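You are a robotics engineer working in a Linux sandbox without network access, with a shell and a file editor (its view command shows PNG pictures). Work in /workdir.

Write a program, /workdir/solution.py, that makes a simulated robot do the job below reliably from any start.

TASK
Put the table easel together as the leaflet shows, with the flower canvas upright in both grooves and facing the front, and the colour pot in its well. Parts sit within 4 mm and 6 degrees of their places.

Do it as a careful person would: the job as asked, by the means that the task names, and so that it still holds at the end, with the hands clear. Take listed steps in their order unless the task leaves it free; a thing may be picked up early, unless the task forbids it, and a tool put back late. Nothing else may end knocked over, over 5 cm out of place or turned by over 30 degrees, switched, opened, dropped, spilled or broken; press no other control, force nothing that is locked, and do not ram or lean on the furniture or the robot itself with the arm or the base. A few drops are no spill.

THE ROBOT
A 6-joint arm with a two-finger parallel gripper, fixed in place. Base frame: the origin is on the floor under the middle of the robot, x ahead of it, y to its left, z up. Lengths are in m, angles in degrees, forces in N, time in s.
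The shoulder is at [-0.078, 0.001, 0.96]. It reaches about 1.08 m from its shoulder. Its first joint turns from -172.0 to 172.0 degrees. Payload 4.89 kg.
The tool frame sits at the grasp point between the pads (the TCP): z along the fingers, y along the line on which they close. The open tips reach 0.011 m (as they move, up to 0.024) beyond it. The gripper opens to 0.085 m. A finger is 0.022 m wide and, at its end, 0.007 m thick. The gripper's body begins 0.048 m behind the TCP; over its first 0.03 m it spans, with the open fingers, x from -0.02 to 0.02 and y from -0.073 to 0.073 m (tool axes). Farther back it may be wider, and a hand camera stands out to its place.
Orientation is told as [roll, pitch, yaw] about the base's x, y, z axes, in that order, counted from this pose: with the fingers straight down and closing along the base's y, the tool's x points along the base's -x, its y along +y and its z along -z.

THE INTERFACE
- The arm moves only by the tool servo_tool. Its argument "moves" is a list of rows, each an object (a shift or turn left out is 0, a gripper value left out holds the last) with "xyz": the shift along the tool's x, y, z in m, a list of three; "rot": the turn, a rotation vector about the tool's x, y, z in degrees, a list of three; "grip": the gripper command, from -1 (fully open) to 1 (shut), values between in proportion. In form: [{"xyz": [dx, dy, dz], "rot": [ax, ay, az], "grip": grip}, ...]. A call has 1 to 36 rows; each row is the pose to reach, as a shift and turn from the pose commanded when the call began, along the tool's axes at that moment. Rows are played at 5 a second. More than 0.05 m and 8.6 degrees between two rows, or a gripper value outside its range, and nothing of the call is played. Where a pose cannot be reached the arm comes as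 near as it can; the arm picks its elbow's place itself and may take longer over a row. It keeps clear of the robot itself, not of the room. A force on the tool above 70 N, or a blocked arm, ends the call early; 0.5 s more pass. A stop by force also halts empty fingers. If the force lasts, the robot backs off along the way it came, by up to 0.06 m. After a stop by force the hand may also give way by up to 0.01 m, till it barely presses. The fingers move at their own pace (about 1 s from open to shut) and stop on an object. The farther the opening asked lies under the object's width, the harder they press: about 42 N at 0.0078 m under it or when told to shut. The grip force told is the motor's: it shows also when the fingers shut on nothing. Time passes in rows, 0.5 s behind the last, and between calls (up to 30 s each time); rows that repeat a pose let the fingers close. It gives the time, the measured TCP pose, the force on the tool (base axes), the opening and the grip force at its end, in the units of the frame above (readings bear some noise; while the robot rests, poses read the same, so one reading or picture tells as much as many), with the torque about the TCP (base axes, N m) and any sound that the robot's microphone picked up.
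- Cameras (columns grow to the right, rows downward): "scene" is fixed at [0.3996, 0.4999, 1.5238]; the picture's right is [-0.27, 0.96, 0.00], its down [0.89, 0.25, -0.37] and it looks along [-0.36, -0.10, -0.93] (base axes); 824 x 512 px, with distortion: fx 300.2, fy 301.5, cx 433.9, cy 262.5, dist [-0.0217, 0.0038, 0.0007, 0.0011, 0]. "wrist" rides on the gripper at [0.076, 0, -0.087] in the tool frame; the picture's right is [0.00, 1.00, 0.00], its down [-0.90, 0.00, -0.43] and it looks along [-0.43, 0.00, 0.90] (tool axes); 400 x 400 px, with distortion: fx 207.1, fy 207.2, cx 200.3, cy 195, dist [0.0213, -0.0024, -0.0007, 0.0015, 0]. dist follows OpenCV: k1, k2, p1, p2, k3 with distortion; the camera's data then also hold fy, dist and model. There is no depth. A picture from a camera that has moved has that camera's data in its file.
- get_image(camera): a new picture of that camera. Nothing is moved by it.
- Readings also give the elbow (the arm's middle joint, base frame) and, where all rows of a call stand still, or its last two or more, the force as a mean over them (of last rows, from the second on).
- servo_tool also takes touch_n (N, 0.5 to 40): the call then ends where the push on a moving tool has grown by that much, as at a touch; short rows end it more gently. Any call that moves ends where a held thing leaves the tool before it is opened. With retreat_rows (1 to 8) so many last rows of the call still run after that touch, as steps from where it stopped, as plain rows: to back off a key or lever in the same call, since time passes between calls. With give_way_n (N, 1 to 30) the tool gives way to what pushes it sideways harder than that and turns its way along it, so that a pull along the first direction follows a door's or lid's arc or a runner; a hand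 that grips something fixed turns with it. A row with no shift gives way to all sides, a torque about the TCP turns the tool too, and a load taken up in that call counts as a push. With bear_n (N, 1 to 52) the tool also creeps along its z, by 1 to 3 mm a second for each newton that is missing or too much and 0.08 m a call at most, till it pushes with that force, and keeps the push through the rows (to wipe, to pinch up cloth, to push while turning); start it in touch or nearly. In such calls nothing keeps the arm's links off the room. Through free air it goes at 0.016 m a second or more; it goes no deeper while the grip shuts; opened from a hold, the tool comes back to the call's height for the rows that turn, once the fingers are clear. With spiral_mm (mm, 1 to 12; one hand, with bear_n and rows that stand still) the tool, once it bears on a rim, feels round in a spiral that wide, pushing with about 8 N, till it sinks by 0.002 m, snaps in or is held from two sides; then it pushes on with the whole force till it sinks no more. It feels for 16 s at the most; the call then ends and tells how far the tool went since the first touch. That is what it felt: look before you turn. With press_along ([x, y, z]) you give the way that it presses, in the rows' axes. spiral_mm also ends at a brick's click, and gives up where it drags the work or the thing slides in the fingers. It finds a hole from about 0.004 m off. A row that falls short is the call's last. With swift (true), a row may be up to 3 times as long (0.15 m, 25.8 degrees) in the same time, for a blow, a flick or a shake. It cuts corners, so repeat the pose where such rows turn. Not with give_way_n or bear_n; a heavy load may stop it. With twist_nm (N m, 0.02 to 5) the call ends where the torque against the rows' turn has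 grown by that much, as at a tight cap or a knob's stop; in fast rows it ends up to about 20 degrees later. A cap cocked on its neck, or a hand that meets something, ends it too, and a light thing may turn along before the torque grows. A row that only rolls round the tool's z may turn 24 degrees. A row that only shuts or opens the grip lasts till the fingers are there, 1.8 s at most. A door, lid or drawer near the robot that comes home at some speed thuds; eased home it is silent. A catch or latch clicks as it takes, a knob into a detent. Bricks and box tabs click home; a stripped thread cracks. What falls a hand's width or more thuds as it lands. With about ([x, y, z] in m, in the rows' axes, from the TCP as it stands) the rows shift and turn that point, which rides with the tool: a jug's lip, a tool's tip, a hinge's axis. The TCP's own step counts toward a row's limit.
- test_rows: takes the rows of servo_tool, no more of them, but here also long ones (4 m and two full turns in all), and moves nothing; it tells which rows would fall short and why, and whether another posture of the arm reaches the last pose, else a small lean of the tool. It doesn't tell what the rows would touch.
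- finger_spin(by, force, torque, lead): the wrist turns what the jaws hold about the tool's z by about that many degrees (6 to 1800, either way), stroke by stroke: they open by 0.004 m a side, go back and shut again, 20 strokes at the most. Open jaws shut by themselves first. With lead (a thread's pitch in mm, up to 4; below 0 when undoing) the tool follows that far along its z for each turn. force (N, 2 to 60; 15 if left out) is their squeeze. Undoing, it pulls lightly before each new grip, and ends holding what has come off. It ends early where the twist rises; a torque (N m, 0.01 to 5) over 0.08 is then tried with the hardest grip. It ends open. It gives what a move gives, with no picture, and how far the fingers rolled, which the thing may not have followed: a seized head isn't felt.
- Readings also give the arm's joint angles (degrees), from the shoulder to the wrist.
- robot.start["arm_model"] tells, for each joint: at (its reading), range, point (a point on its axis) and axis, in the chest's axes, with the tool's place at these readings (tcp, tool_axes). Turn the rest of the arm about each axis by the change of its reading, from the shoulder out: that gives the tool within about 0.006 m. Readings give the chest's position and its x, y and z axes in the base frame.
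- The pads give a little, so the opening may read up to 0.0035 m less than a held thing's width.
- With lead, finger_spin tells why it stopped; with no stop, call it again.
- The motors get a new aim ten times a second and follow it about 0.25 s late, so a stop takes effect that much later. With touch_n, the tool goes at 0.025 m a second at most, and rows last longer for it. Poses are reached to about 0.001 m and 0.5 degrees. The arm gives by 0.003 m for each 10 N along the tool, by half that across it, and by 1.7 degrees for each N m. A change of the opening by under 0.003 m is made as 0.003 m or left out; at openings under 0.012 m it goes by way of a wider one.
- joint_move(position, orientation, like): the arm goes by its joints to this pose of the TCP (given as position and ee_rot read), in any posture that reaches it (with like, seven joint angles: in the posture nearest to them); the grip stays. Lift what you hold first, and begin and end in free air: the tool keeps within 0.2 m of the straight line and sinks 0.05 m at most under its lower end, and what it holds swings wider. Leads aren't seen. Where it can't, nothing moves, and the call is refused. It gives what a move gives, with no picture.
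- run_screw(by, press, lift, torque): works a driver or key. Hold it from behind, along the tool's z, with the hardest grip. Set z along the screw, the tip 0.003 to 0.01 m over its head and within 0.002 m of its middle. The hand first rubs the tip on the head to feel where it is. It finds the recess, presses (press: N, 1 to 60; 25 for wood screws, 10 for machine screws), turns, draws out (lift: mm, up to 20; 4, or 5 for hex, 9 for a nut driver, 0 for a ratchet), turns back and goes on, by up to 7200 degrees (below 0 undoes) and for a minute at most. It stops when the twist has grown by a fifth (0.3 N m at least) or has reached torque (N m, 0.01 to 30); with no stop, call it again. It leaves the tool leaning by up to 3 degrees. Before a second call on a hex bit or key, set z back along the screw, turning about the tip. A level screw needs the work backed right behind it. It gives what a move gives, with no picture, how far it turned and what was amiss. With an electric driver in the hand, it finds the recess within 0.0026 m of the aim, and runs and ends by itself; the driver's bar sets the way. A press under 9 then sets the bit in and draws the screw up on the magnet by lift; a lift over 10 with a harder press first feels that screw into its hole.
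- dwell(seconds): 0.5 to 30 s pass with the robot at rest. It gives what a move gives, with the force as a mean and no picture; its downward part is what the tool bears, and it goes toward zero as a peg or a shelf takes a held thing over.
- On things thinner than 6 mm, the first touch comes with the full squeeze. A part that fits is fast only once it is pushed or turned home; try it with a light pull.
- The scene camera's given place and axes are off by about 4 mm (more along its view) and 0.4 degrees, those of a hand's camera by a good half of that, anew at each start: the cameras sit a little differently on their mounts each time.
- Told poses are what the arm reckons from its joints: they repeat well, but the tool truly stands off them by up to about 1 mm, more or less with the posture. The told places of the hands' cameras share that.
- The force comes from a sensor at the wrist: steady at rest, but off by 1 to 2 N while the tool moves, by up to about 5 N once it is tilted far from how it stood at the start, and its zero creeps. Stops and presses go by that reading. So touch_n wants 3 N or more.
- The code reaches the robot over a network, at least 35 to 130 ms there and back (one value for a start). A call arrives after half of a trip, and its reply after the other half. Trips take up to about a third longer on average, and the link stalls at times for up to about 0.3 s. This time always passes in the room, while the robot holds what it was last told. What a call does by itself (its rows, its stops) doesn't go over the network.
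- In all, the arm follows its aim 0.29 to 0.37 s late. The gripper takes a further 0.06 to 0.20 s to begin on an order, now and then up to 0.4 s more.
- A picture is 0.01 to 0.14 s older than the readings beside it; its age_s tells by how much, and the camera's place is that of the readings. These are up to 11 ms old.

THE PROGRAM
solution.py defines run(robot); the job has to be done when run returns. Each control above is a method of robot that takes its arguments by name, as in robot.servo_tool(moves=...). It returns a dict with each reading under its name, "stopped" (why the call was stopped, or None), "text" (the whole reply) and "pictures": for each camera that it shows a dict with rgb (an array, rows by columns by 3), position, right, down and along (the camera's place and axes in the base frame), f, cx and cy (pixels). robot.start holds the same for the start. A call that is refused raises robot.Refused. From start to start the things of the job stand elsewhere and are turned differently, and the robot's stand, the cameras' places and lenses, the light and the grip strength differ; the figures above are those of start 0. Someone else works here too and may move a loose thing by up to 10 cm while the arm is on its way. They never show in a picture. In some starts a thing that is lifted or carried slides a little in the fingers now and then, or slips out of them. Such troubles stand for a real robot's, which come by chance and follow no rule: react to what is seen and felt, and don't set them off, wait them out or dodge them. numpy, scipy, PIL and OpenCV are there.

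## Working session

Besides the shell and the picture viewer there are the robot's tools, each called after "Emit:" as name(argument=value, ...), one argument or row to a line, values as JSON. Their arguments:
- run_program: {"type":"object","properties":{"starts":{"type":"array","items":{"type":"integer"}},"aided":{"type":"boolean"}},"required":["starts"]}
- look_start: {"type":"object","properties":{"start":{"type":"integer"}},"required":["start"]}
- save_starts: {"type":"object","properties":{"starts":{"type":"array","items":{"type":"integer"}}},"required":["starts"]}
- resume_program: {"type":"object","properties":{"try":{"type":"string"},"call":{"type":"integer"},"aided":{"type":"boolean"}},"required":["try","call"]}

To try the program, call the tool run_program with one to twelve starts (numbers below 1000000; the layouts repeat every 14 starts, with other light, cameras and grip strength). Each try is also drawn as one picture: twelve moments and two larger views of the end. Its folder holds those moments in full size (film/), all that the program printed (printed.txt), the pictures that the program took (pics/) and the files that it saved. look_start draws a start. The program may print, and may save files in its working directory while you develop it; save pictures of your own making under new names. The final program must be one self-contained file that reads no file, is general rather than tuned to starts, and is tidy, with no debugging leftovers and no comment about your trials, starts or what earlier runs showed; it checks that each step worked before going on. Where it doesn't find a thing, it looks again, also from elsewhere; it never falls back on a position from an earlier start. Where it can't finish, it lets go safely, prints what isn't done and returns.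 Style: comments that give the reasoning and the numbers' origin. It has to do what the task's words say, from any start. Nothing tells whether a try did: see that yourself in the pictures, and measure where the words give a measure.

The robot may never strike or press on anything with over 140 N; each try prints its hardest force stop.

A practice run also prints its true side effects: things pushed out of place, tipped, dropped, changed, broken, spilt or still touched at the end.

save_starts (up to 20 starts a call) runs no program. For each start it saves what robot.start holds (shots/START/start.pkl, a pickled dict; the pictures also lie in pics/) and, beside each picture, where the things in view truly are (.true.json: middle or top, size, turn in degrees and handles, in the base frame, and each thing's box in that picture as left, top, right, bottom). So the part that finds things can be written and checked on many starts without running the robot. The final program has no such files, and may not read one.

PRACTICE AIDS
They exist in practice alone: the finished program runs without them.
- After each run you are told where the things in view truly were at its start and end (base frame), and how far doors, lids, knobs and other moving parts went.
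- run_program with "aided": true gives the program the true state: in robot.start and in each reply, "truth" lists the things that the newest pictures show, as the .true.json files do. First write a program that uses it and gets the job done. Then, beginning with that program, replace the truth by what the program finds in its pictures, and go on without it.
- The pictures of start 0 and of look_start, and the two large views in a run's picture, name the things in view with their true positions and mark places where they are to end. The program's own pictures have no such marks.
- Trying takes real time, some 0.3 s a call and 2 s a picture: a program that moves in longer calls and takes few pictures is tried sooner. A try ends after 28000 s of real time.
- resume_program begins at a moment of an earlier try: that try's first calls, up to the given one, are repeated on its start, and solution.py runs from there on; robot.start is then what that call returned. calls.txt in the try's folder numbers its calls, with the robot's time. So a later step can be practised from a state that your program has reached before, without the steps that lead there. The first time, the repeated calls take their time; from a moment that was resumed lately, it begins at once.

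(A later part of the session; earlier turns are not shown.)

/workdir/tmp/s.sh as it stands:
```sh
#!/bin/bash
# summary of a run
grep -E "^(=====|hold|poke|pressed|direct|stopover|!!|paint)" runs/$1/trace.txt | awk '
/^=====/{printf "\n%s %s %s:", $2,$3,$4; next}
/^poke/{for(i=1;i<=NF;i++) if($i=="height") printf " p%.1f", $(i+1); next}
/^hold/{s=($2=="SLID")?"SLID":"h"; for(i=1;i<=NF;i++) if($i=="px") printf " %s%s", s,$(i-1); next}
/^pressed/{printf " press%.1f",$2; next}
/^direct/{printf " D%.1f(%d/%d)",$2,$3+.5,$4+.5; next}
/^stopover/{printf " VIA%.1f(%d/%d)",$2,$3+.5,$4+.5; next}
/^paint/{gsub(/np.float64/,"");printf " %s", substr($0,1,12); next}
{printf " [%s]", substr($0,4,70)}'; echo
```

```bash
cd /workdir; for r in 106 104; do grep -E "^(calibrated|board \[)" runs/023_start$r/trace.txt | cut -c1-130; awk '/===== mount ledge/{n++} n>=1' runs/023_start$r/trace.txt | grep -E "^direct|touch_n': 5|grip p.*gap=0.0[67]" | head -9 | cut -c1-130; done; awk '/===== mount ledge/{n++} n==1' runs/023_start106/trace.txt | grep "judge ledge" | cut -c1-120; tmp/s.sh 023_start100
```

```text
calibrated [ 1.4  3.2 -2.7 -1.   0.4 -4.1] at [544.8 537.9 766.6] tilt 0.1 yaw 0.0
board [544.7 485.5 748.6  -1.3   1.6   0.5]
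direct 5.4061061231306695 0.16030178150058358 0.11061844208444072
   #82 servo t=171.6 n=14 {'touch_n': 5} p=[0.373, 0.3673, 0.7665] r=[-0.1, 0.2, 21.0] F=[1.2, -0.1, 0.5] gap=0.0852  
   #84 servo t=173.8 n=1 grip p=[0.3727, 0.3674, 0.7681] r=[0.4, 0.2, 21.0] F=[-0.6, -1.6, 7.4] gap=0.074  
direct 5.415030846789672 0.200404842074851 0.11057172735018686
   #104 servo t=244.3 n=14 {'touch_n': 5} p=[0.3721, 0.3683, 0.7652] r=[0.1, 0.1, 21.3] F=[1.3, 0.3, 0.2] gap=0.0852  
   #106 servo t=246.4 n=1 grip p=[0.3719, 0.3681, 0.7676] r=[0.4, 0.1, 21.3] F=[1.2, -0.4, 5.5] gap=0.074  
direct 5.426132465373094 0.23292958882731526 0.1106400877990969
   #126 servo t=317.5 n=14 {'touch_n': 5} p=[0.3712, 0.3686, 0.7654] r=[0.1, 0.1, 21.6] F=[0.1, 0.1, 0.7] gap=0.0852  
   #128 servo t=319.6 n=1 grip p=[0.371, 0.368, 0.7677] r=[0.5, 0.1, 21.7] F=[0.0, -0.7, 4.7] gap=0.074  
calibrated [ 0.  -1.4 -1.4 -1.   2.5  4.5] at [495.3 539.2 766.8] tilt 0.2 yaw -0.0
board [495.3 487.  748.8  -0.3  -0.6  -0.2]
direct 5.009008798698262 0.01904603414069915 0.17239938911159786
   #90 servo t=190.8 n=14 {'touch_n': 5} p=[0.2631, 0.3719, 0.766] r=[-0.1, 0.0, 173.2] F=[0.2, -0.5, 0.5] gap=0.0853  
   #92 servo t=192.9 n=1 grip p=[0.2628, 0.3713, 0.7681] r=[-0.9, -0.1, 173.2] F=[-2.4, -3.2, 9.5] gap=0.074  
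direct 5.011855696946647 0.07764441662012517 0.17221699027544854
   #111 servo t=262.4 n=14 {'touch_n': 5} p=[0.2631, 0.3726, 0.766] r=[0.0, 0.0, 173.2] F=[0.2, -0.3, 0.4] gap=0.0853  
   #113 servo t=264.6 n=1 grip p=[0.263, 0.3726, 0.7662] r=[-0.1, -0.1, 173.2] F=[0.1, -0.4, 0.1] gap=0.0759  
direct 0.7531313154576788 0.11658257122167304 0.17226554089702256
   #137 servo t=331.8 n=14 {'touch_n': 5} p=[0.7356, 0.5524, 0.8336] r=[0.0, -0.1, -90.4] F=[0.3, -0.2, 0.0] gap=0.0383  
direct 0.11222843128652928 0.0580219402333142 0.17227845293919145
judge ledge [82.8 83.2] [97.6 96.5] at [372.8 367.3 758.8] tilt 0.2 yaw -158.9
judge ledge [87.8] [95.2] at [373.1 367.7 758.9] tilt 0.0 yaw -158.9
judge ledge [83.8 83.  85.9] [97.5 96.4 95.1] at [373.  367.6 758.7] tilt 0.1 yaw -158.9
judge ledge [86.3] [95.4] at [373.3 367.9 758.9] tilt 0.3 yaw -158.9

mount right post: D0.0(0/0) h0.01 h0.02 p0.3
mount left post: D0.0(0/0) h0.01 h0.02 p0.2
mount ledge 0: D4.4(0/0) h0.00 h0.01 p0.1
mount canvas 0: paint [(0.25 D1.6(15/15) h0.01 h0.01 p-0.2
mount clamp bar: VIA14.6(22/23) SLID0.16 h0.00 D0.2(0/0) h0.02 h0.01 p38.7 h0.01 p39.5 h0.01 p39.0 h0.00 p38.7 h0.02 p38.3 h0.01 p37.7 h0.01 p38.1 h0.02 p38.3 h0.01 p38.9 h0.02 p38.5 h0.01 p38.7 h0.01 p38.0 h0.02 p37.6 h0.03 p38.1 h0.02 p37.9 h0.02 p38.1 h0.02 p38.4 h0.02 p38.0 h0.03 p38.1 h0.02 [Trouble: the clamp bar would not go into its seat.]
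mount clamp bar: D0.2(0/0) h0.01 h0.02 p0.6
mount right knob: D0.9(0/0) h0.00 h0.01 p10.8 p8.9 press9.6 press1.1
mount left knob: VIA0.8(15/15) h0.01 h0.06 D10.0(45/45) h0.01 h0.01 p8.7 p5.0 press5.4 press0.9
mount colour pot: D1.7(0/0) h0.00 h0.01 p0.2 [The easel is together.]
```

```bash
cd /workdir && wc -l src/* && cat src/j_hand.py
```

```text
   215 src/a_geometry.py
    71 src/b_models.py
   144 src/c_vision.py
   136 src/d_fit.py
   144 src/e_arm.py
   114 src/f_parts.py
   172 src/g_room.py
   180 src/h_find.py
   144 src/h_plan.py
   201 src/i_look.py
   307 src/j_hand.py
   116 src/k_job.py
  1944 total


# ----------------------------------------------------------------------------
# Taking, fitting and letting go
# ----------------------------------------------------------------------------

HOVER = 9 * MM   # above the first contact; from there on the part is lowered by feel
FINE = 0.8 * MM  # the arm stops 0.3 s late; with rows this short that adds 3 N to a touch
COARSE = 4 * MM
TOUCH = 3.5      # N; a knob that is pushed on a rim with 8 N tips in the fingers
# A knob's fit takes 14 N or more. Arm and fingers give 0.5 mm a newton: these overtravels press with 30 and 38 N.
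OVERTRAVELS = (15 * MM, 19 * MM)
# Sideways offsets to try when a part lands on a rim. The holes catch what is within 1.1 mm of their middle.
POKES = sorted((np.array([i + j % 2 / 2, j * 0.87, 0]) * 1.6 * MM for i in range(-3, 3) for j in range(-2, 3)),
               key=np.linalg.norm)[:19]
SLIDE_REACH = 20  # px; how far a held part's edges are followed

Outline = collections.namedtuple("Outline", "offsets weight edges")


class Handler:
    def __init__(self, arm, room, lookout):
        self.arm, self.room, self.lookout = arm, room, lookout
        self.held = None     # the part in the fingers
        self.taken = None    # the hold that it was taken with
        self.outline = None  # how it looked between the fingers when it was last measured there
        self.slid = False    # whether it has slid since it was taken

    @property
    def in_hand(self):
        return self.room.load[1]

    def carried(self):
        """The held part's pose in the room."""
        return self.arm.tool @ self.in_hand

    def gripping(self):
        return self.held is not None and self.arm.gap > self.taken.grasp.width - 5 * MM

    def last_look(self, part):
        """Makes sure that nobody has moved the part since it was measured, and returns the shot."""
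        finder, shot = self.lookout.finder, self.arm.shoot()
        if not part.seated and finder.showing(part, part.pose, [shot]):
            if finder.judge(part, part.pose, [shot], spread(1, 1)).score < 0.75 * CONVINCING:
                raise Trouble(f"the {part.name} is no longer where it was")
        return shot

    def grasp(self, part, hold, shots=()):
        """Takes hold of the part. With the shots that it was measured in, it is measured anew on the way in."""
        arm, room, tool = self.arm, self.room, hold.tool
        arm.grip(hold.opening)
        room.travel(tool @ shift(z=-STANDOFF))
        if shots:
            pose = self.lookout.finder.confirm(part, part.pose, shots + [self.last_look(part)]).pose
            tool, part.pose = pose @ inverse(part.pose) @ tool, pose
            arm.glide(tool @ shift(z=-STANDOFF), COARSE)
        part.upset = True  # till it has been set down again
        if arm.creep(tool, 5) and apart(arm.tool, tool) > 2 * MM:
            raise Trouble(f"the fingers met something on their way to the {part.name}")
        self.last_look(part)
        arm.grip(0)
        # In a sound grip the opening reads within 0.5 mm of the width; a skewed hand spans the part's edges.
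        if not -1.5 * MM < arm.gap - hold.grasp.width < (7 if hold.grasp.skew else 2.5) * MM:
            arm.grip(hold.opening)
            raise Trouble(f"the fingers did not get the {part.name}")
        # Closing centres the part between the pads, but does not make up for where the hand fell short.
        room.load = (part.shape, frame(apply(inverse(arm.tool), tool[:3, 3]) * [1, 0, 1]) @ inverse(hold.grasp.tool))
        self.held, self.taken, self.slid, part.pose = part, hold._replace(tool=arm.tool), False, None

    def shoot_load(self):
        """A shot of the held part, placed in the tool frame."""
        shot = self.arm.shoot()
        note("truth", err(self.held.shape, shot.tool @ self.in_hand))
        shot.camera, shot.tool, shot.gap = self.arm.mount, np.eye(4), self.taken.grasp.width
        return shot

    def pads(self):
        """The middle of the pads' grip in the tool frame, its z turned about the closing line to point down."""
        down = -self.arm.tool[2, :3]
        return shift(z=fingertip(self.taken.grasp.width) - 8 * MM) @ turn(Y, np.degrees(np.arctan2(down[0], down[2])))

    def measure_load(self, shot, guess, doubt):
        """Fits the held part, and notes where each of its edges lies in the picture and how clear it is."""
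        part = self.held
        sighting = self.lookout.finder.judge(part, guess, [shot], doubt, self.pads(), in_front=True)
        if sighting.score < 0.6 * CONVINCING:
            raise Trouble(f"the {part.name} does not sit in the fingers as it should")
        self.room.load = (part.shape, sighting.pose)
        note("truth2", err(part.shape, self.carried()))
        offsets, clearness = Edges(shot, part.shape, sighting.pose, [], 2).nearest()
        edges = Edges(shot, part.shape, sighting.pose, [], SLIDE_REACH)
        edges.weight *= clearness
        self.outline = Outline(offsets[:, None], edges.weight / edges.support(offsets[:, None]), edges)

    def pick_up(self, part, hold, shots):
        """Grasps the part, measures it between the fingers while it still stands, and lifts it."""
        self.grasp(part, hold, shots)
        # One view tells distance only to 2 mm, so the picture may mend the planned grasp by little.
        self.measure_load(self.shoot_load(), self.in_hand, spread((0.5, 0.3, 0.5), (0.3 + abs(hold.grasp.skew), 0.5, 0.5)))
        self.lift()
        self.check_hold()

    def lift(self):
        """Straight up, till the load is out of whatever it stood in."""
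        arm, room = self.arm, self.room
        rise = 25 * MM
        while rise < 0.18 and room.reachable(shift(z=rise + 10 * MM) @ arm.aim):
            if room.gap(apply(shift(z=rise) @ self.carried(), self.held.shape.skin)) > 10 * MM:
                break
            rise += 10 * MM
        if arm.creep(shift(z=rise) @ arm.aim, 10):
            raise Trouble(f"the {self.held.name} did not come up")

    def check_hold(self):
        """Finds out whether the part has slid in the fingers, and if so, how it sits now."""
        part, outline = self.held, self.outline
        if not self.gripping():
            raise Trouble(f"the {part.name} slipped out of the fingers")
        shot = self.shoot_load()
        edges = Edges(shot, part.shape, self.in_hand, [], SLIDE_REACH)
        edges.weight = outline.weight
        # Flat pads leave the part free only to slide between them and to swing about the closing line.
        # It slides downward, which is another way in the hand if the hand has tilted since the part was taken.
        pads, tilted = self.pads(), np.linalg.norm(self.arm.tool[2, :3] - self.taken.tool[2, :3])
        doubt = spread((1 + 4 * tilted, 0.3, 6), (0.7 + abs(self.taken.grasp.skew) / 2, 5, 0.7))

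        def likeness_after(steps):
            shifts = outline.offsets + outline.edges.jacobian(pads) @ steps.T
            return edges.support(shifts) - 0.01 * ((steps / doubt) ** 2).sum(1)

        slide = best_trial(likeness_after, doubt)
        still, slid = likeness_after(np.array([np.zeros(6), slide]))
        note("hold", "SLID" * int(slid > still + 0.1 or still < 0.45), "%.2f px" % (slid - still), "still %.2f" % still, slide * ([1000] * 3 + [57.3] * 3))
        # A new background alone makes a difference of up to 0.06, a slide of 2 mm mostly one of 0.2 or more.
        if slid > still + 0.1 or still < 0.45:
            guess = pads @ twist(slide) @ inverse(pads) @ self.in_hand
            self.measure_load(shot, guess, doubt * (0.4 if slid > 0.6 else 1))
            self.slid = True

    def release(self, opening):
        """Opens the fingers and draws them back."""
        self.held.pose = self.carried()
        self.arm.grip(max(opening, self.arm.gap + 6 * MM))
        self.held, self.room.load = None, None
        self.back_off()

    def back_off(self):
        self.arm.creep(self.arm.aim @ shift(z=-STANDOFF), 15, 5 * MM)

    def set_down(self, put):
        """Stands the held part on the board, away from its seat."""
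        arm, part, spot = self.arm, self.held, put.tool @ inverse(put.grasp.tool)
        self.room.travel(shift(z=25 * MM) @ spot @ inverse(self.in_hand))
        self.check_hold()
        tool = spot @ inverse(self.in_hand)
        rows = between(arm.aim, shift(z=5 * MM) @ tool, COARSE, 1)
        if not arm.play(rows + between(rows[-1], shift(z=-15 * MM) @ tool, FINE, 1), touch_n=TOUCH):
            raise Trouble(f"the {part.name} did not come down on the board")
        self.release(put.opening)
        part.upset = part.rank(part.pose) > 0  # in any other rest it may roll or topple

    def target(self, part):
        """The part's seat, going by the parts that it rests on as they were measured."""
        room, place = self.room, self.room.place(part)
        if part.shape is POT:
            return frame(apply(room.part(LEDGE).pose, WELL), place[:3, :3])
        if part.shape in (CANVAS, BAR):
            # The canvas has to line up with the ledge's groove, and the bar's groove with the canvas's top.
            under, top = (room.part(LEDGE), 17 * MM) if part.shape is CANVAS else (room.part(CANVAS), 87 * MM)
            offset = inverse(place) @ under.pose @ shift(z=top)
            return place @ shift(y=offset[1, 3]) @ turn(Z, heading(offset))
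        return place

    def way_in(self, part):
        """The part's poses, close together, from the hover to a little below its seat."""
        seat = self.target(part)

        def above(height):
            return shift(z=height) @ seat

        def top(side):
            return apply(self.room.part(POST, side).pose, POST_LENGTH * Z)

        # The posts rock in their sockets: their tops are met where they are, and then drawn upright.
        if part.shape in (LEDGE, BAR):
            # Held askew, the part catches the tops one after the other, however far apart they are.
            askew = turn(Z, np.degrees(np.arctan2(*(top(1) - top(-1))[1::-1]))) @ turn(Y, 2.5)
            drop, mouth = 2 * PITCH * np.sin(np.radians(2.5)), part.shape.rims[0, 2]

            def over(side, depth):
                return frame(top(side) - depth * Z) @ askew @ shift(-side * PITCH, 0, -mouth)

            legs = [(over(1, -HOVER), FINE), (over(1, 4 * MM), FINE), (over(-1, 4 * MM - drop), FINE),
                    (over(-1, 3 * MM), FINE), (above(part.entry - 22 * MM), 2 * MM), (above(10 * MM), COARSE)]
        elif part.shape is KNOB:
            legs = [(frame(top(part.side) + height * Z, seat[:3, :3]), FINE) for height in (HOVER, -5 * MM)]
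            legs.append((above(5 * MM), FINE))
        else:
            legs = [(above(part.entry + HOVER), FINE), (above(max(part.entry - 4 * MM, 6 * MM)), FINE),
                    (above(5 * MM), 2 * MM)]
        legs.append((above(-8 * MM), FINE))
        return [legs[0][0]] + [pose for (a, _), (b, step) in zip(legs, legs[1:]) for pose in line(a, b, step)]

    def spin(self, part, put):
        """Which of the part's look-alike turns the planned hold has it in."""
        return turn(Z, heading(inverse(self.room.place(part)) @ put.tool @ inverse(put.grasp.tool)))

    def carry(self, part, put):
        """Takes the held part to the hover above its seat."""
        hover = self.way_in(part)[0] @ self.spin(part, put)
        self.room.travel(shift(z=10 * MM) @ hover @ inverse(self.in_hand))
        self.check_hold()
        self.arm.creep(hover @ inverse(self.in_hand), TOUCH, 2 * MM)

    def insert(self, part, put):
        """Lowers the held part into its seat by feel. Where it lands on a rim, it tries a little to the side."""
        arm = self.arm
        way = [pose @ self.spin(part, put) for pose in self.way_in(part)]

        def descend(poke, touch):
            """Returns how far above its seat the part came to rest."""
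            level = self.carried()[2, 3]
            rows = [frame(poke) @ pose @ inverse(self.in_hand) for pose in way if pose[2, 3] < level + FINE / 2]
            if rows:
                arm.play(between(arm.aim, rows[0], FINE, 1) + rows[1:], touch_n=touch)
            if not self.gripping():
                raise Trouble(f"the {part.name} slipped out of the fingers")
            note("poke", poke * 1000, "height", (self.carried()[2, 3] - self.target(part)[2, 3]) * 1000, arm.force)
            return self.carried()[2, 3] - self.target(part)[2, 3]

        # How far below the rim a part must get to count as in. A knob goes on freely for only 4 mm and then sticks.
        depth = {KNOB: 2.2 * MM, POST: 18 * MM}.get(part.shape, part.entry - 3 * MM)
        across = self.room.foot.pose[:3, 1]
        pokes = [y * MM * across for y in (0, 1, -1, 2, -2, 3, -3)] if part.shape is CANVAS else list(POKES)
        rim, landings = part.entry, []
        if self.slid and part.shape is KNOB:
            # The picture tells the slide to 2 mm only, so the post's top is gauged by a touch beside the hole.
            rim = descend(4 * MM * arm.tool[:3, 1], TOUCH)
            arm.glide(shift(z=5 * MM) @ arm.aim)
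        while pokes:
            poke = pokes.pop(0)
            height = descend(poke, TOUCH)
            if height < -6 * MM:
                raise Trouble(f"the {part.name} met nothing at its seat")
            if height < rim - depth:
                if part.shape is KNOB:
                    descend(poke, 7)
                self.release(put.opening)
                part.seated = True
                return
            if height - 1 * MM > rim:
                # The part hangs lower in the fingers than it seemed, so an earlier landing may have been the seat.
                rim = height - 1 * MM
                pokes = [earlier for level, earlier in landings if level < rim - depth][:1] + pokes
            landings.append((height, poke))
            # Far enough up to leave the groove or the well, in case the part was in it after all.
            arm.glide(shift(z=(5 * MM if part.shape in (LEDGE, BAR) else max(rim - height, 0) + 8 * MM)) @ arm.aim)
            self.check_hold()
        raise Trouble(f"the {part.name} would not go into its seat")

    def press_home(self, home):
        """Presses a knob down from its top, as it would slide in the fingers before it is home."""
        arm = self.arm
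        arm.grip(0)
        self.room.travel(shift(z=22 * MM) @ home)
        for overtravel in OVERTRAVELS + (None,):
            touched = arm.creep(shift(z=-5 * MM) @ home, TOUCH, 1.5 * MM)
            height = arm.tool[2, 3] - home[2, 3]
            note("pressed", height * 1000, touched)
            if not touched or height < 2 * MM or overtravel is None:
                break
            # The arm sags outward under the load. Coming back along the same line takes the knob back with it.
            bottom = shift(z=-overtravel) @ home
            arm.play(between(arm.aim, bottom, 2 * MM, 1) + [bottom] * 3
                     + between(bottom, shift(z=height + 2 * MM) @ home, COARSE, 1), touch_n=40)
        arm.glide(shift(z=35 * MM) @ home, 10 * MM)

    def straighten(self, part, hold):
        """Grips a part that sits off its place on the easel, and eases it there."""
        move = self.room.correction(part)
        self.grasp(part, hold)
        self.arm.creep(move @ hold.tool, 6, FINE)
        self.release(hold.opening)

    def bring_down(self, refuge):
        """Takes a part that may sit anyhow in the fingers over the refuge, and lowers it till it rests on something."""
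        arm, room = self.arm, self.room
        with contextlib.suppress(Trouble):
            self.lift()
            room.travel(shift(z=(55 if self.held.shape is POST else 30) * MM) @ refuge, touch_n=6)
        height = room.body(arm.aim)[:, 2].min() - room.board[2, 3]
        arm.creep(shift(z=-height - 20 * MM) @ arm.aim, TOUCH, 1.2 * MM)

    def laden(self):
        """Whether the part is still in the fingers in any way; one that has slid may hang by some other edge."""
        if self.held is not None:
            self.arm.grip(0)
        return self.held is not None and self.arm.gap > 3 * MM

    def let_go(self):
        """Empties the hand and draws it clear."""
        if self.laden():
            self.release(self.taken.opening)
        else:
            self.held, self.room.load = None, None
            if self.room.clearance(self.arm.aim) < TRAVEL_MARGIN:
                self.back_off()
```

```bash
cd /workdir && cat src/k_job.py
```

```text
# ----------------------------------------------------------------------------
# The job
# ----------------------------------------------------------------------------

MOUNTINGS = 6    # attempts at each part
STOPOVERS = 4    # in one attempt; a part that lies upside down takes two
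CORRECTIONS = 2  # for each part that sits off its place
GOOD_FIT = 0.65  # of the task's tolerance; the rest is kept for what the measuring may be off by


class Job:
    def __init__(self, robot):
        self.arm = Arm(robot)
        self.room = Room(self.arm)
        self.lookout = Lookout(self.arm, self.room)
        self.planner = Planner(self.room)
        self.handler = Handler(self.arm, self.room, self.lookout)

    def mount(self, part):
        """Takes the part to its seat, by way of free spots on the board if one grasp can't do it."""
        handler = self.handler
        for _ in range(STOPOVERS + 1):
            shots = self.lookout.locate(part)
            if part.shape is CANVAS:
                self.lookout.face_canvas(shots)
            if self.room.entered(part):
                part.seated = True
                self.correct(part)  # what has merely fallen in may not be home
                return
            transfer = self.planner.direct(part, part.pose)
            if transfer:
                note("direct", transfer.cost, lean(transfer.take.tool), lean(transfer.put.tool))
                handler.pick_up(part, transfer.take, shots)
                handler.carry(part, transfer.put)
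                handler.insert(part, transfer.put)
                if part.shape is KNOB:
                    handler.press_home(self.planner.press(part))
                return
            transfer = self.planner.stopover(part)
            if transfer is None:
                break
            note("stopover", transfer.cost, lean(transfer.take.tool), lean(transfer.put.tool), transfer.take.grasp.skew)
            handler.pick_up(part, transfer.take, shots)
            handler.set_down(transfer.put)
        raise Trouble(f"no grasp gets the {part.name} to its seat")

    def correct(self, part):
        if part.shape is KNOB and part.pose[2, 3] - self.room.place(part)[2, 3] > 2 * MM:
            self.handler.press_home(self.planner.press(part))
            return
        hold = self.planner.regrip(part)
        if hold is None:
            raise Trouble(f"the {part.name} sits off its place, where the fingers can't get at it")
        self.handler.straighten(part, hold)

    def steps(self):
        """What to do next, as (action, part): the leaflet's order, with each part put right before the next."""
        room, tried = self.room, collections.Counter()
        while True:
            todo = [(self.correct, part) if part.seated else (self.mount, part) for part in room.parts
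                    if not part.seated or (room.misfit(part) > GOOD_FIT and tried[self.correct, part] < CORRECTIONS)]
            if not todo or tried[todo[0]] == MOUNTINGS:
                return
            tried[todo[0]] += 1
            yield todo[0]

    def attempt(self, action, *arguments):
        """The action's result; after trouble None, with the hand empty and clear."""
        try:
            return action(*arguments)
        except Trouble as trouble:
            print(f"Trouble: {trouble}.")
        handler = self.handler
        if handler.laden() and not handler.held.seated:
            handler.bring_down(self.planner.refuge(handler.held, handler.taken))
        handler.let_go()
        return None

    def assemble(self):
        """Does the job as far as it goes, and returns the last shots of the easel."""
        self.lookout.take_stock()
        for action, part in self.steps():
            note("=====", action.__name__, part.name, part.side)
            self.attempt(action, part)
            if part.pose is None:  # if it has fallen on the easel unseen, it spoils the measuring
                self.attempt(self.lookout.locate, part)
            shots = self.attempt(self.lookout.inspect) or self.lookout.inspect()
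        return shots

    def shortfalls(self, shots):
        """What the last look at the easel shows to be undone."""
        room = self.room
        missing = [part.name for part in room.parts if not part.seated]
        if missing:
            yield f"the easel lacks its {', '.join(missing)}"
        for part in room.parts:
            if part.seated and room.misfit(part) > 1:
                yield f"the {part.name} sits off its place"
        canvas = room.part(CANVAS)
        if canvas.seated and shots and self.lookout.finder.painted(canvas.pose, shots) < PAINTED:
            yield "the flowers don't face the front"

    def run(self):
        shots = []
        try:
            shots = self.assemble()
        except Trouble as trouble:
            print(f"Giving up: {trouble}.")
        undone = list(self.shortfalls(shots))
        print(f"Not done: {'; '.join(undone)}." if undone else "The easel is together.")


def run(robot):
    Job(robot).run()
```

```bash
cd /workdir && cat src/f_parts.py src/h_plan.py src/b_models.py
```

```text
# ----------------------------------------------------------------------------
# The loose parts: how each is held and where it goes
# ----------------------------------------------------------------------------

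# By how much the fingers may open beyond a part's width, the best first.
SPARE_TO_TAKE = (26 * MM, 12 * MM)
SPARE_TO_PUT = (14 * MM, 8 * MM)

Grasp = collections.namedtuple("Grasp", "cost tool width skew")  # tool: the tool's pose in the part's frame


def pinches(width, spots, tilts, depths, flips=(0,), skews=(0,), asides=(0,), closing=np.eye(4), cost=0):
    """Grasps from the part's top that close along its y axis, unless `closing` turns them.

    The hand tilts about the closing line. Its tips reach a depth past a spot, and lie aside of it (all in mm).
    A skewed hand leans across the closing line too: it reaches farther, but holds the part by its edges.
    The first of each list of choices is the best one.
    """
    grasps = []
    for (i, spot), (j, depth), (k, flip), tilt, skew, aside in itertools.product(
            enumerate(spots), enumerate(depths), enumerate(flips), tilts, skews, asides):
        # The pads, 22 mm wide, have to reach 3 mm past a round part's axis, or they squeeze the part out.
        if depth * abs(np.sin(np.radians(tilt))) + (11 - abs(aside)) * abs(np.cos(np.radians(tilt))) > 2.9:
            tool = (frame(np.array(spot) * MM) @ closing @ turn(X, skew) @ turn(Y, tilt) @ turn(Z, flip)
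                    @ DOWN @ shift(aside * MM, 0, depth * MM - fingertip(width * MM)))
            worse = 0.7 * ((i + 1) // 2) + 0.8 * j + 0.3 * k + abs(skew) / 5 + abs(aside) / 7
            grasps.append(Grasp(cost + worse, tool, width * MM, skew))
    return grasps


@dataclasses.dataclass(eq=False)
class Part:
    name: str
    shape: Shape
    material: str
    rests: list       # which of its axes may point up while it lies loose, in the order of their use for mounting it
    spins: int        # how many turns about its z look alike; 24 stands for a round part
    grasps: list
    seat: np.ndarray  # its place on the finished easel, in the foot's frame
    entry: float      # how far above the seat it first meets its holes, groove or well
    side: int = 0     # -1 or 1 for the left or the right post and its knob
    pose: np.ndarray = None  # as last seen; None while it is lost or in the hand
    seated: bool = False
    upset: bool = False      # it may have fallen, and may then lie any way

    def __post_init__(self):
        self.grasps = list(filter(self.fits_hand, self.grasps))

    def fits_hand(self, grasp):
        """Whether the grasp leaves room for the rest of the part, with the fingers open and nearly shut on it."""
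        skin = apply(inverse(grasp.tool), self.shape.skin)
        return all(hand(min(grasp.width + spare, FULL_OPENING))[1].distance(skin).min() > 0.5 * MM
                   for spare in SPARE_TO_TAKE + (3 * MM,) * (not grasp.skew))

    @property
    def round(self):
        return self.spins > 2

    def symmetries(self):
        """The turns that leave the part as it was."""
        spins = [turn(Z, 360 * k / self.spins) for k in range(self.spins)]
        return spins + [END_FOR_END @ spin for spin in spins if self.shape is POST]

    @property
    def coloured(self):
        """Points that show the material's colour. Of the pot only the lid does; its label is white."""
        core = self.shape.core
        return core[core[:, 2] > 24 * MM] if self.shape is POT else core

    def rank(self, pose):
        """Which of its rests the part is in at this pose; one past the last if it leans."""
        up = pose[2, :3]
        up = np.array([np.hypot(*up[:2]), 0, up[2]]) if self.round else up
        return next((k for k, rest in enumerate(self.rests) if angle(up, rest) < 10), len(self.rests))


def make_kit():
    """The loose parts in the leaflet's order."""
    leans, any_tilt, skews = range(-45, 46, 15), range(-165, 181, 15), (0, 12, -12, 18, -18, 26, -26)
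    # For a part that has toppled: from its underside, or from any side with the fingers on its top and its underside.
    both, inverted, all_round, flatwise = (0, 180), (135, 180, -135), range(-135, 181, 45), turn(X, 90)

    def post(name, side):
        grasps = pinches(12, [(0, 0, 148)], range(-120, 121, 15), (16, 8, 3, -2, -5))
        return Part(name, POST, "beech", [X], 24, grasps, shift(side * PITCH, 0, 6 * MM), 30 * MM, side)

    def knob(name, side):
        grasps = pinches(24, [(0, 0, 10)], any_tilt, (7.5, 6, 4, 1), asides=(0, 5, -5))
        return Part(name, KNOB, "red", [Z, X, -Z], 24, grasps, shift(side * PITCH, 0, 162 * MM), 14 * MM, side)

    def along(height):
        return [(x, 0, height) for x in (0, 18, -18, 36, -36, 50, -50)]

    # Spanned from its tray's edge to its back, the ledge hangs level. By its well it is held off its centre of mass.
    # By its rails or its ends it can only be moved about the board, as the camera would come down on a post.
    ends = [(77, 0, 7), (-77, 0, 7)]
    grasps = (pinches(76, [(0, -24, 8)], [0], [6], both) + pinches(76, [(0, -24, 0)], inverted, (11, 7), both)
              + pinches(40, [(0, -40.5, 9)], [0], [3], both, closing=turn(Z, -90), cost=12)
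              + pinches(28, along(14)[3:], leans, (6, 3, 0), both, skews, cost=3)
              + pinches(28, ends, all_round, (5, -3), both, cost=9)
              + pinches(14, ends, all_round, (6, 0, -6), both, closing=flatwise, cost=9))
    ledge = Part("ledge", LEDGE, "walnut", [Z, X, -X, -Z, -Y], 1, grasps, shift(z=36 * MM), 140 * MM)
    canvas = Part("canvas", CANVAS, "canvas", [Z], 1, pinches(12, along(74), leans, (14, 6), both),
                  shift(z=50 * MM), 6 * MM)
    grasps = (pinches(28, along(12), leans, (9, 6, 3), skews=skews) + pinches(28, along(6), inverted, (6, 3))
              + pinches(20, along(10), all_round, (6, 3), both, closing=flatwise))
    bar = Part("clamp bar", BAR, "walnut", [Z, X, -X, -Z, Y, -Y], 2, grasps, shift(z=134 * MM), 36 * MM)
    pot = Part("colour pot", POT, "pot", [Z, X, -Z], 24, pinches(31, [(0, 0, 20)], any_tilt, (6, 4, 1)),
               ledge.seat @ frame(WELL), 7.5 * MM)
    return [post("right post", 1), post("left post", -1), ledge, canvas, bar,
            knob("right knob", 1), knob("left knob", -1), pot]


# ----------------------------------------------------------------------------
# Choosing grasps
# ----------------------------------------------------------------------------

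MAX_LEAN = 50        # degrees; further over, the hand's body comes too near the table
STANDOFF = 55 * MM   # the fingers come in and leave along their own axis for this far

Hold = collections.namedtuple("Hold", "cost grasp tool opening")
Transfer = collections.namedtuple("Transfer", "cost take put")


class Planner:
    def __init__(self, room):
        self.room = room

    def leeway(self, part, tool, grasp, opening, rise):
        """The hand's least clearance while it comes in open, and while it carries the part `rise` upward."""
        room, least = self.room, np.inf
        stations = [(tool @ shift(z=-back), opening) for back in np.linspace(0, STANDOFF, 4)]
        stations += [(shift(z=up) @ stations[-1][0], opening) for up in (0.03, 0.06, 0.09) if lean(tool) > 5]
        stations += [(shift(z=up) @ tool, grasp.width) for up in np.linspace(0, rise, 2 + int(rise / 0.03))]
        for station, width in stations:
            points = apply(station, hand(width)[1].skin)
            if room.floor_gap(points) < FLOOR_MARGIN or not room.reachable(station):
                return 0.0
            least = min(least, room.gap(points, part))
            if least < 1 * MM:
                break
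        return least

    def hold(self, part, grasp, pose, rise, spare, limit=np.inf):
        """The best way to have the hand in this grasp with the part at this pose, or None."""
        options = []
        for symmetry in part.symmetries:
            tool = pose @ symmetry @ grasp.tool
            # Only a fallen part is worth having one finger much lower than the other.
            posture = lean(tool) < MAX_LEAN and (abs(tool[2, 1]) < 0.45 or part.upset) and self.room.arm.posture(tool)
            if posture:
                # Upright is best, with the tips level, the wrist's roll near its middle and the elbow well bent.
                cost = ((lean(tool) / 25) ** 2 + 8 * abs(tool[2, 1]) + (posture.roll / 150) ** 2
                        + 2 * ramp(posture.elbow, 35, 14))
                options += [(cost + 0.7 * k, tool, min(grasp.width + extra, FULL_OPENING))
                            for k, extra in enumerate(spare)]
        best = None
        for cost, tool, opening in sorted(options, key=lambda option: option[0]):
            if cost >= limit:
                break
            leeway = self.leeway(part, tool, grasp, opening, rise)
            # The camera has to see how the part sits in the fingers.
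            sight = self.room.in_sight(apply(tool, self.room.arm.mount[:3, 3]), apply(pose, part.shape.core), part)
            cost += 5 * ramp(leeway, 7 * MM, 1 * MM) + 15 * ramp(sight, 0.7, 0.3)
            if leeway >= 1 * MM and cost < limit:
                best, limit = Hold(cost, grasp, tool, opening), cost
        return best

    def take(self, part, grasp, pose, limit=np.inf):
        return self.hold(part, grasp, pose, 40 * MM, SPARE_TO_TAKE, limit)

    def put(self, part, grasp, pose, rise, limit=np.inf):
        return self.hold(part, grasp, pose, rise + 15 * MM, SPARE_TO_PUT, limit)

    def direct(self, part, start, limit=np.inf):
        """The best transfer from the start straight to the part's seat, once its turn has come, or None."""
        best, seat = None, self.room.place(part)

        def least_cost(grasp):
            return grasp.cost + (lean(seat @ grasp.tool) / 25) ** 2

        with self.room.built_up_to(part):
            for grasp in sorted(part.grasps, key=least_cost):
                hopeful = not grasp.skew and lean(seat @ grasp.tool) < MAX_LEAN and least_cost(grasp) < limit
                take = hopeful and self.take(part, grasp, start, limit - least_cost(grasp))
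                put = take and self.put(part, grasp, seat, part.entry, limit - grasp.cost - take.cost)
                if put:
                    limit = grasp.cost + take.cost + put.cost
                    best = Transfer(limit, take, put)
        return best

    def press(self, part):
        """A tool pose in which the shut fingertips, or their lower edge, rest on the knob's top once it is home."""
        top = frame(np.r_[part.pose[:2, 3], self.room.place(part)[2, 3] + KNOB_HEIGHT])
        for tilt, edge in ((0, 0), (15, 10 * MM), (30, 10 * MM)):
            hold = self.hold(part, Grasp(0, turn(Y, tilt) @ DOWN @ shift(edge, 0, -fingertip(0)), 0, 0), top, 0.03, [0])
            if hold:
                return hold.tool
        raise Trouble(f"the {part.name}'s top is out of reach")

    def regrip(self, part):
        """The best hold for easing a part that sits on the easel to its place, or None."""
        best, limit, move = None, np.inf, self.room.correction(part)
        for grasp in part.grasps:
            hold = not grasp.skew and self.hold(part, grasp, part.pose, 0, SPARE_TO_PUT, limit - grasp.cost)
            if hold and self.leeway(part, move @ hold.tool, grasp, hold.opening, 0) >= 1 * MM:
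                best, limit = hold, grasp.cost + hold.cost
        return best

    def free_places(self, part, rest, near):
        """For each spot in the board's front half, the poses in which the part could rest there with room round it."""
        room, shape = self.room, part.shape
        spots = [room.board @ shift(x, y) for x in np.arange(-0.25, 0.26, 0.05) for y in (-0.05, -0.09, -0.01)]
        wish = 0.8 * near + 0.2 * room.arm.shoulder  # a short way off, toward the robot
        for spot in sorted(spots, key=lambda spot: np.hypot(*(spot[:3, 3] - wish)[:2])):
            poses = [spot @ shift(z=3 * MM) @ turn(Z, yaw) @ shape.resting(rest)
                     for yaw in ([0] if part.round and rest[2] else range(0, 360, 30))]
            yield [pose for pose in poses if room.gap(apply(pose, shape.skin), part) > 25 * MM
                   and (np.abs(apply(inverse(room.board) @ pose, shape.corners)[:, :2]) < (0.32, 0.14)).all()]

    def parkings(self, part, takes, rests):
        """For one rest and free spot after another, the transfers that leave the part there, the best first."""
        for rest in rests if takes else ():
            for poses in self.free_places(part, rest, takes[0].tool[:3, 3]):
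                transfers = []
                for pose in poses:
                    best, limit = None, np.inf
                    for take in takes:
                        put = self.put(part, take.grasp, pose, 0, limit - take.grasp.cost - take.cost)
                        if put:
                            limit = take.grasp.cost + take.cost + put.cost
                            best = Transfer(limit, take, put)
                    transfers += [best] * bool(best)
                if transfers:
                    yield sorted(transfers, key=lambda transfer: transfer.cost)

    def stopover(self, part):
        """A transfer to a place from which a second grasp gets the part to its seat, else to a better rest, or None."""
        takes = [take for grasp in part.grasps if (take := self.take(part, grasp, part.pose))]
        takes.sort(key=lambda take: take.grasp.cost + take.cost)
        for rest in part.rests:
            for firsts in itertools.islice(self.parkings(part, takes, [rest]), 6):
                best, limit = None, np.inf
                for first in firsts:
                    second = self.direct(part, first.put.tool @ inverse(first.put.grasp.tool), limit - first.cost)
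                    if second:
                        best, limit = first, first.cost + second.cost
                if best:
                    return best
        return next(self.parkings(part, takes, part.rests[:part.rank(part.pose)]), [None])[0]

    def refuge(self, part, take):
        """Where to leave a held part that would not go to its seat: on a free spot, else where it came from."""
        parkings = next(self.parkings(part, [take], part.rests[:1]), None)
        return parkings[0].put.tool if parkings else take.tool


# ----------------------------------------------------------------------------
# The kit. Sizes were measured with the hand camera. Each part has its origin at its
# underside; x runs to the right as seen from the easel's front, y to the back, z up.
# ----------------------------------------------------------------------------

def slab(half_width, y0, y1, z0, z1):
    return (-half_width, half_width, y0, y1, z0, z1)


def hole_pair(z, radius):
    return [(side * 72, 0, z, radius) for side in (-1, 1)]


PITCH = 72 * MM        # from the easel's middle to either post
POST_LENGTH = 170 * MM
SOCKET_DEPTH = 30 * MM
END_FOR_END = shift(z=POST_LENGTH) @ turn(X, 180)  # a post serves either way up
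KNOB_HEIGHT = 27 * MM  # to the touch
WELL = np.array([0, -40.5, 5]) * MM  # the well's floor, on the ledge

BOARD = Shape([slab(330, -150, 150, -9, 0)], spacing=8)  # its origin is on its top face
POST_STAND = Shape([slab(63, -20, 20, 0, 30)])
CANVAS_STAND = Shape([slab(65, 7, 14, 0, 13), slab(65, -14, -7, 0, 13)])
FOOT = Shape([slab(95, -33.7, 18, 4, 36), (95, 114.3, -74.3, 59.3, 0, 22), (-114.3, -95, -74.3, 59.3, 0, 22)],
             rims=hole_pair(36, 6.2))
POST = Shape(lathes=[(0, 0, [(4.8, 0), (5.9, 1.5), (5.9, 168.5), (4.8, 170)])], spacing=2)
LEDGE = Shape([slab(92, -14, 14, 0, 14), slab(62, 7, 14, 14, 20), slab(62, -14, -7, 14, 20), slab(60, -62, -14, 0, 5)],
              lathes=[(0, -40.5, [(20, 5.1), (20, 12.5)])],
              rims=hole_pair(0, 6.8) + hole_pair(14, 6.8) + [(0, -40.5, 12.5, 16.6)])
CANVAS = Shape([slab(60, -6, 6, 0, 90)])
BAR = Shape([slab(92, -14, 14, 6, 20), slab(62, 7, 14, 0, 6), slab(62, -14, -7, 0, 6)],
            rims=hole_pair(6, 6.8) + hole_pair(20, 6.8))
KNOB = Shape(lathes=[(0, 0, [(11.7, 0), (11.7, 20), (8.9, 26.3)])], rims=[(0, 0, 0, 7)], spacing=2)
POT = Shape(lathes=[(0, 0, [(15.6, 0), (15.6, 23.3)]), (0, 0, [(14.4, 29), (14.4, 39)])], spacing=2)

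# The table round the board, and space to keep out of behind it: the tub, the leaning leaflet, the wall.
TABLE = Shape([slab(900, -190, 500, -60, -9)], spacing=500)
BACKGROUND = Shape([(-220, 120, 212, 480, -9, 110), (125, 600, 170, 480, -9, 60), (125, 600, 192, 480, 60, 150),
                    (125, 600, 224, 480, 150, 280), slab(900, 480, 600, -9, 900)], spacing=500)

# The two stands are part of the work board. The foot is loose; its usual place only tells where to look first.
FOOT_ON_BOARD = shift(0, 0.060)
POST_STAND_ON_BOARD = shift(-0.225, 0.090)
CANVAS_STAND_ON_BOARD = shift(0.240, 0.065) @ turn(Z, -90)
USUAL_BOARD_HEIGHT = 0.749  # a 0.74 m table and the 9 mm board; the true height is measured


def fingertip(gap):
    """How far the tips reach past the TCP: they swing on an arc, 11 mm when open, 24 mm near shut."""
    return (24.6 - 0.0025 * (gap / MM - 12) ** 2) * MM


@functools.cache
def _hand(gap):
    inner, tip = gap / 2, fingertip(gap * MM) / MM
    side = [(-11, 11, inner, inner + 7.5, tip - 14, tip),
            (-11, 11, inner, inner + 13, tip - 38, tip - 14),
            (-20, 20, inner + 2, inner + 26, tip - 58, tip - 38),
            (-20, 20, inner * 0.7, 62 + gap * 0.14, -85, tip - 58)]
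    fingers = side + [(x0, x1, -y1, -y0, z0, z1) for x0, x1, y0, y1, z0, z1 in side]
    palm = [(-20, 20, -35, 35, -85, -52)]
    body = [(0, 0, [(38, -200), (38, -78)])]
    rear = [(-55, -33, -18, 18, -125, -85), (38, 70, -5, 5, -125, -100), (62, 100, -15, 15, -118, -80)]
    return Shape(fingers + palm, spacing=50), Shape(fingers + palm + rear, body, spacing=50)


def hand(gap):
    """The hand in the tool frame at this opening: the part that the camera sees, and all of it."""
    return _hand(round(gap / MM))
```

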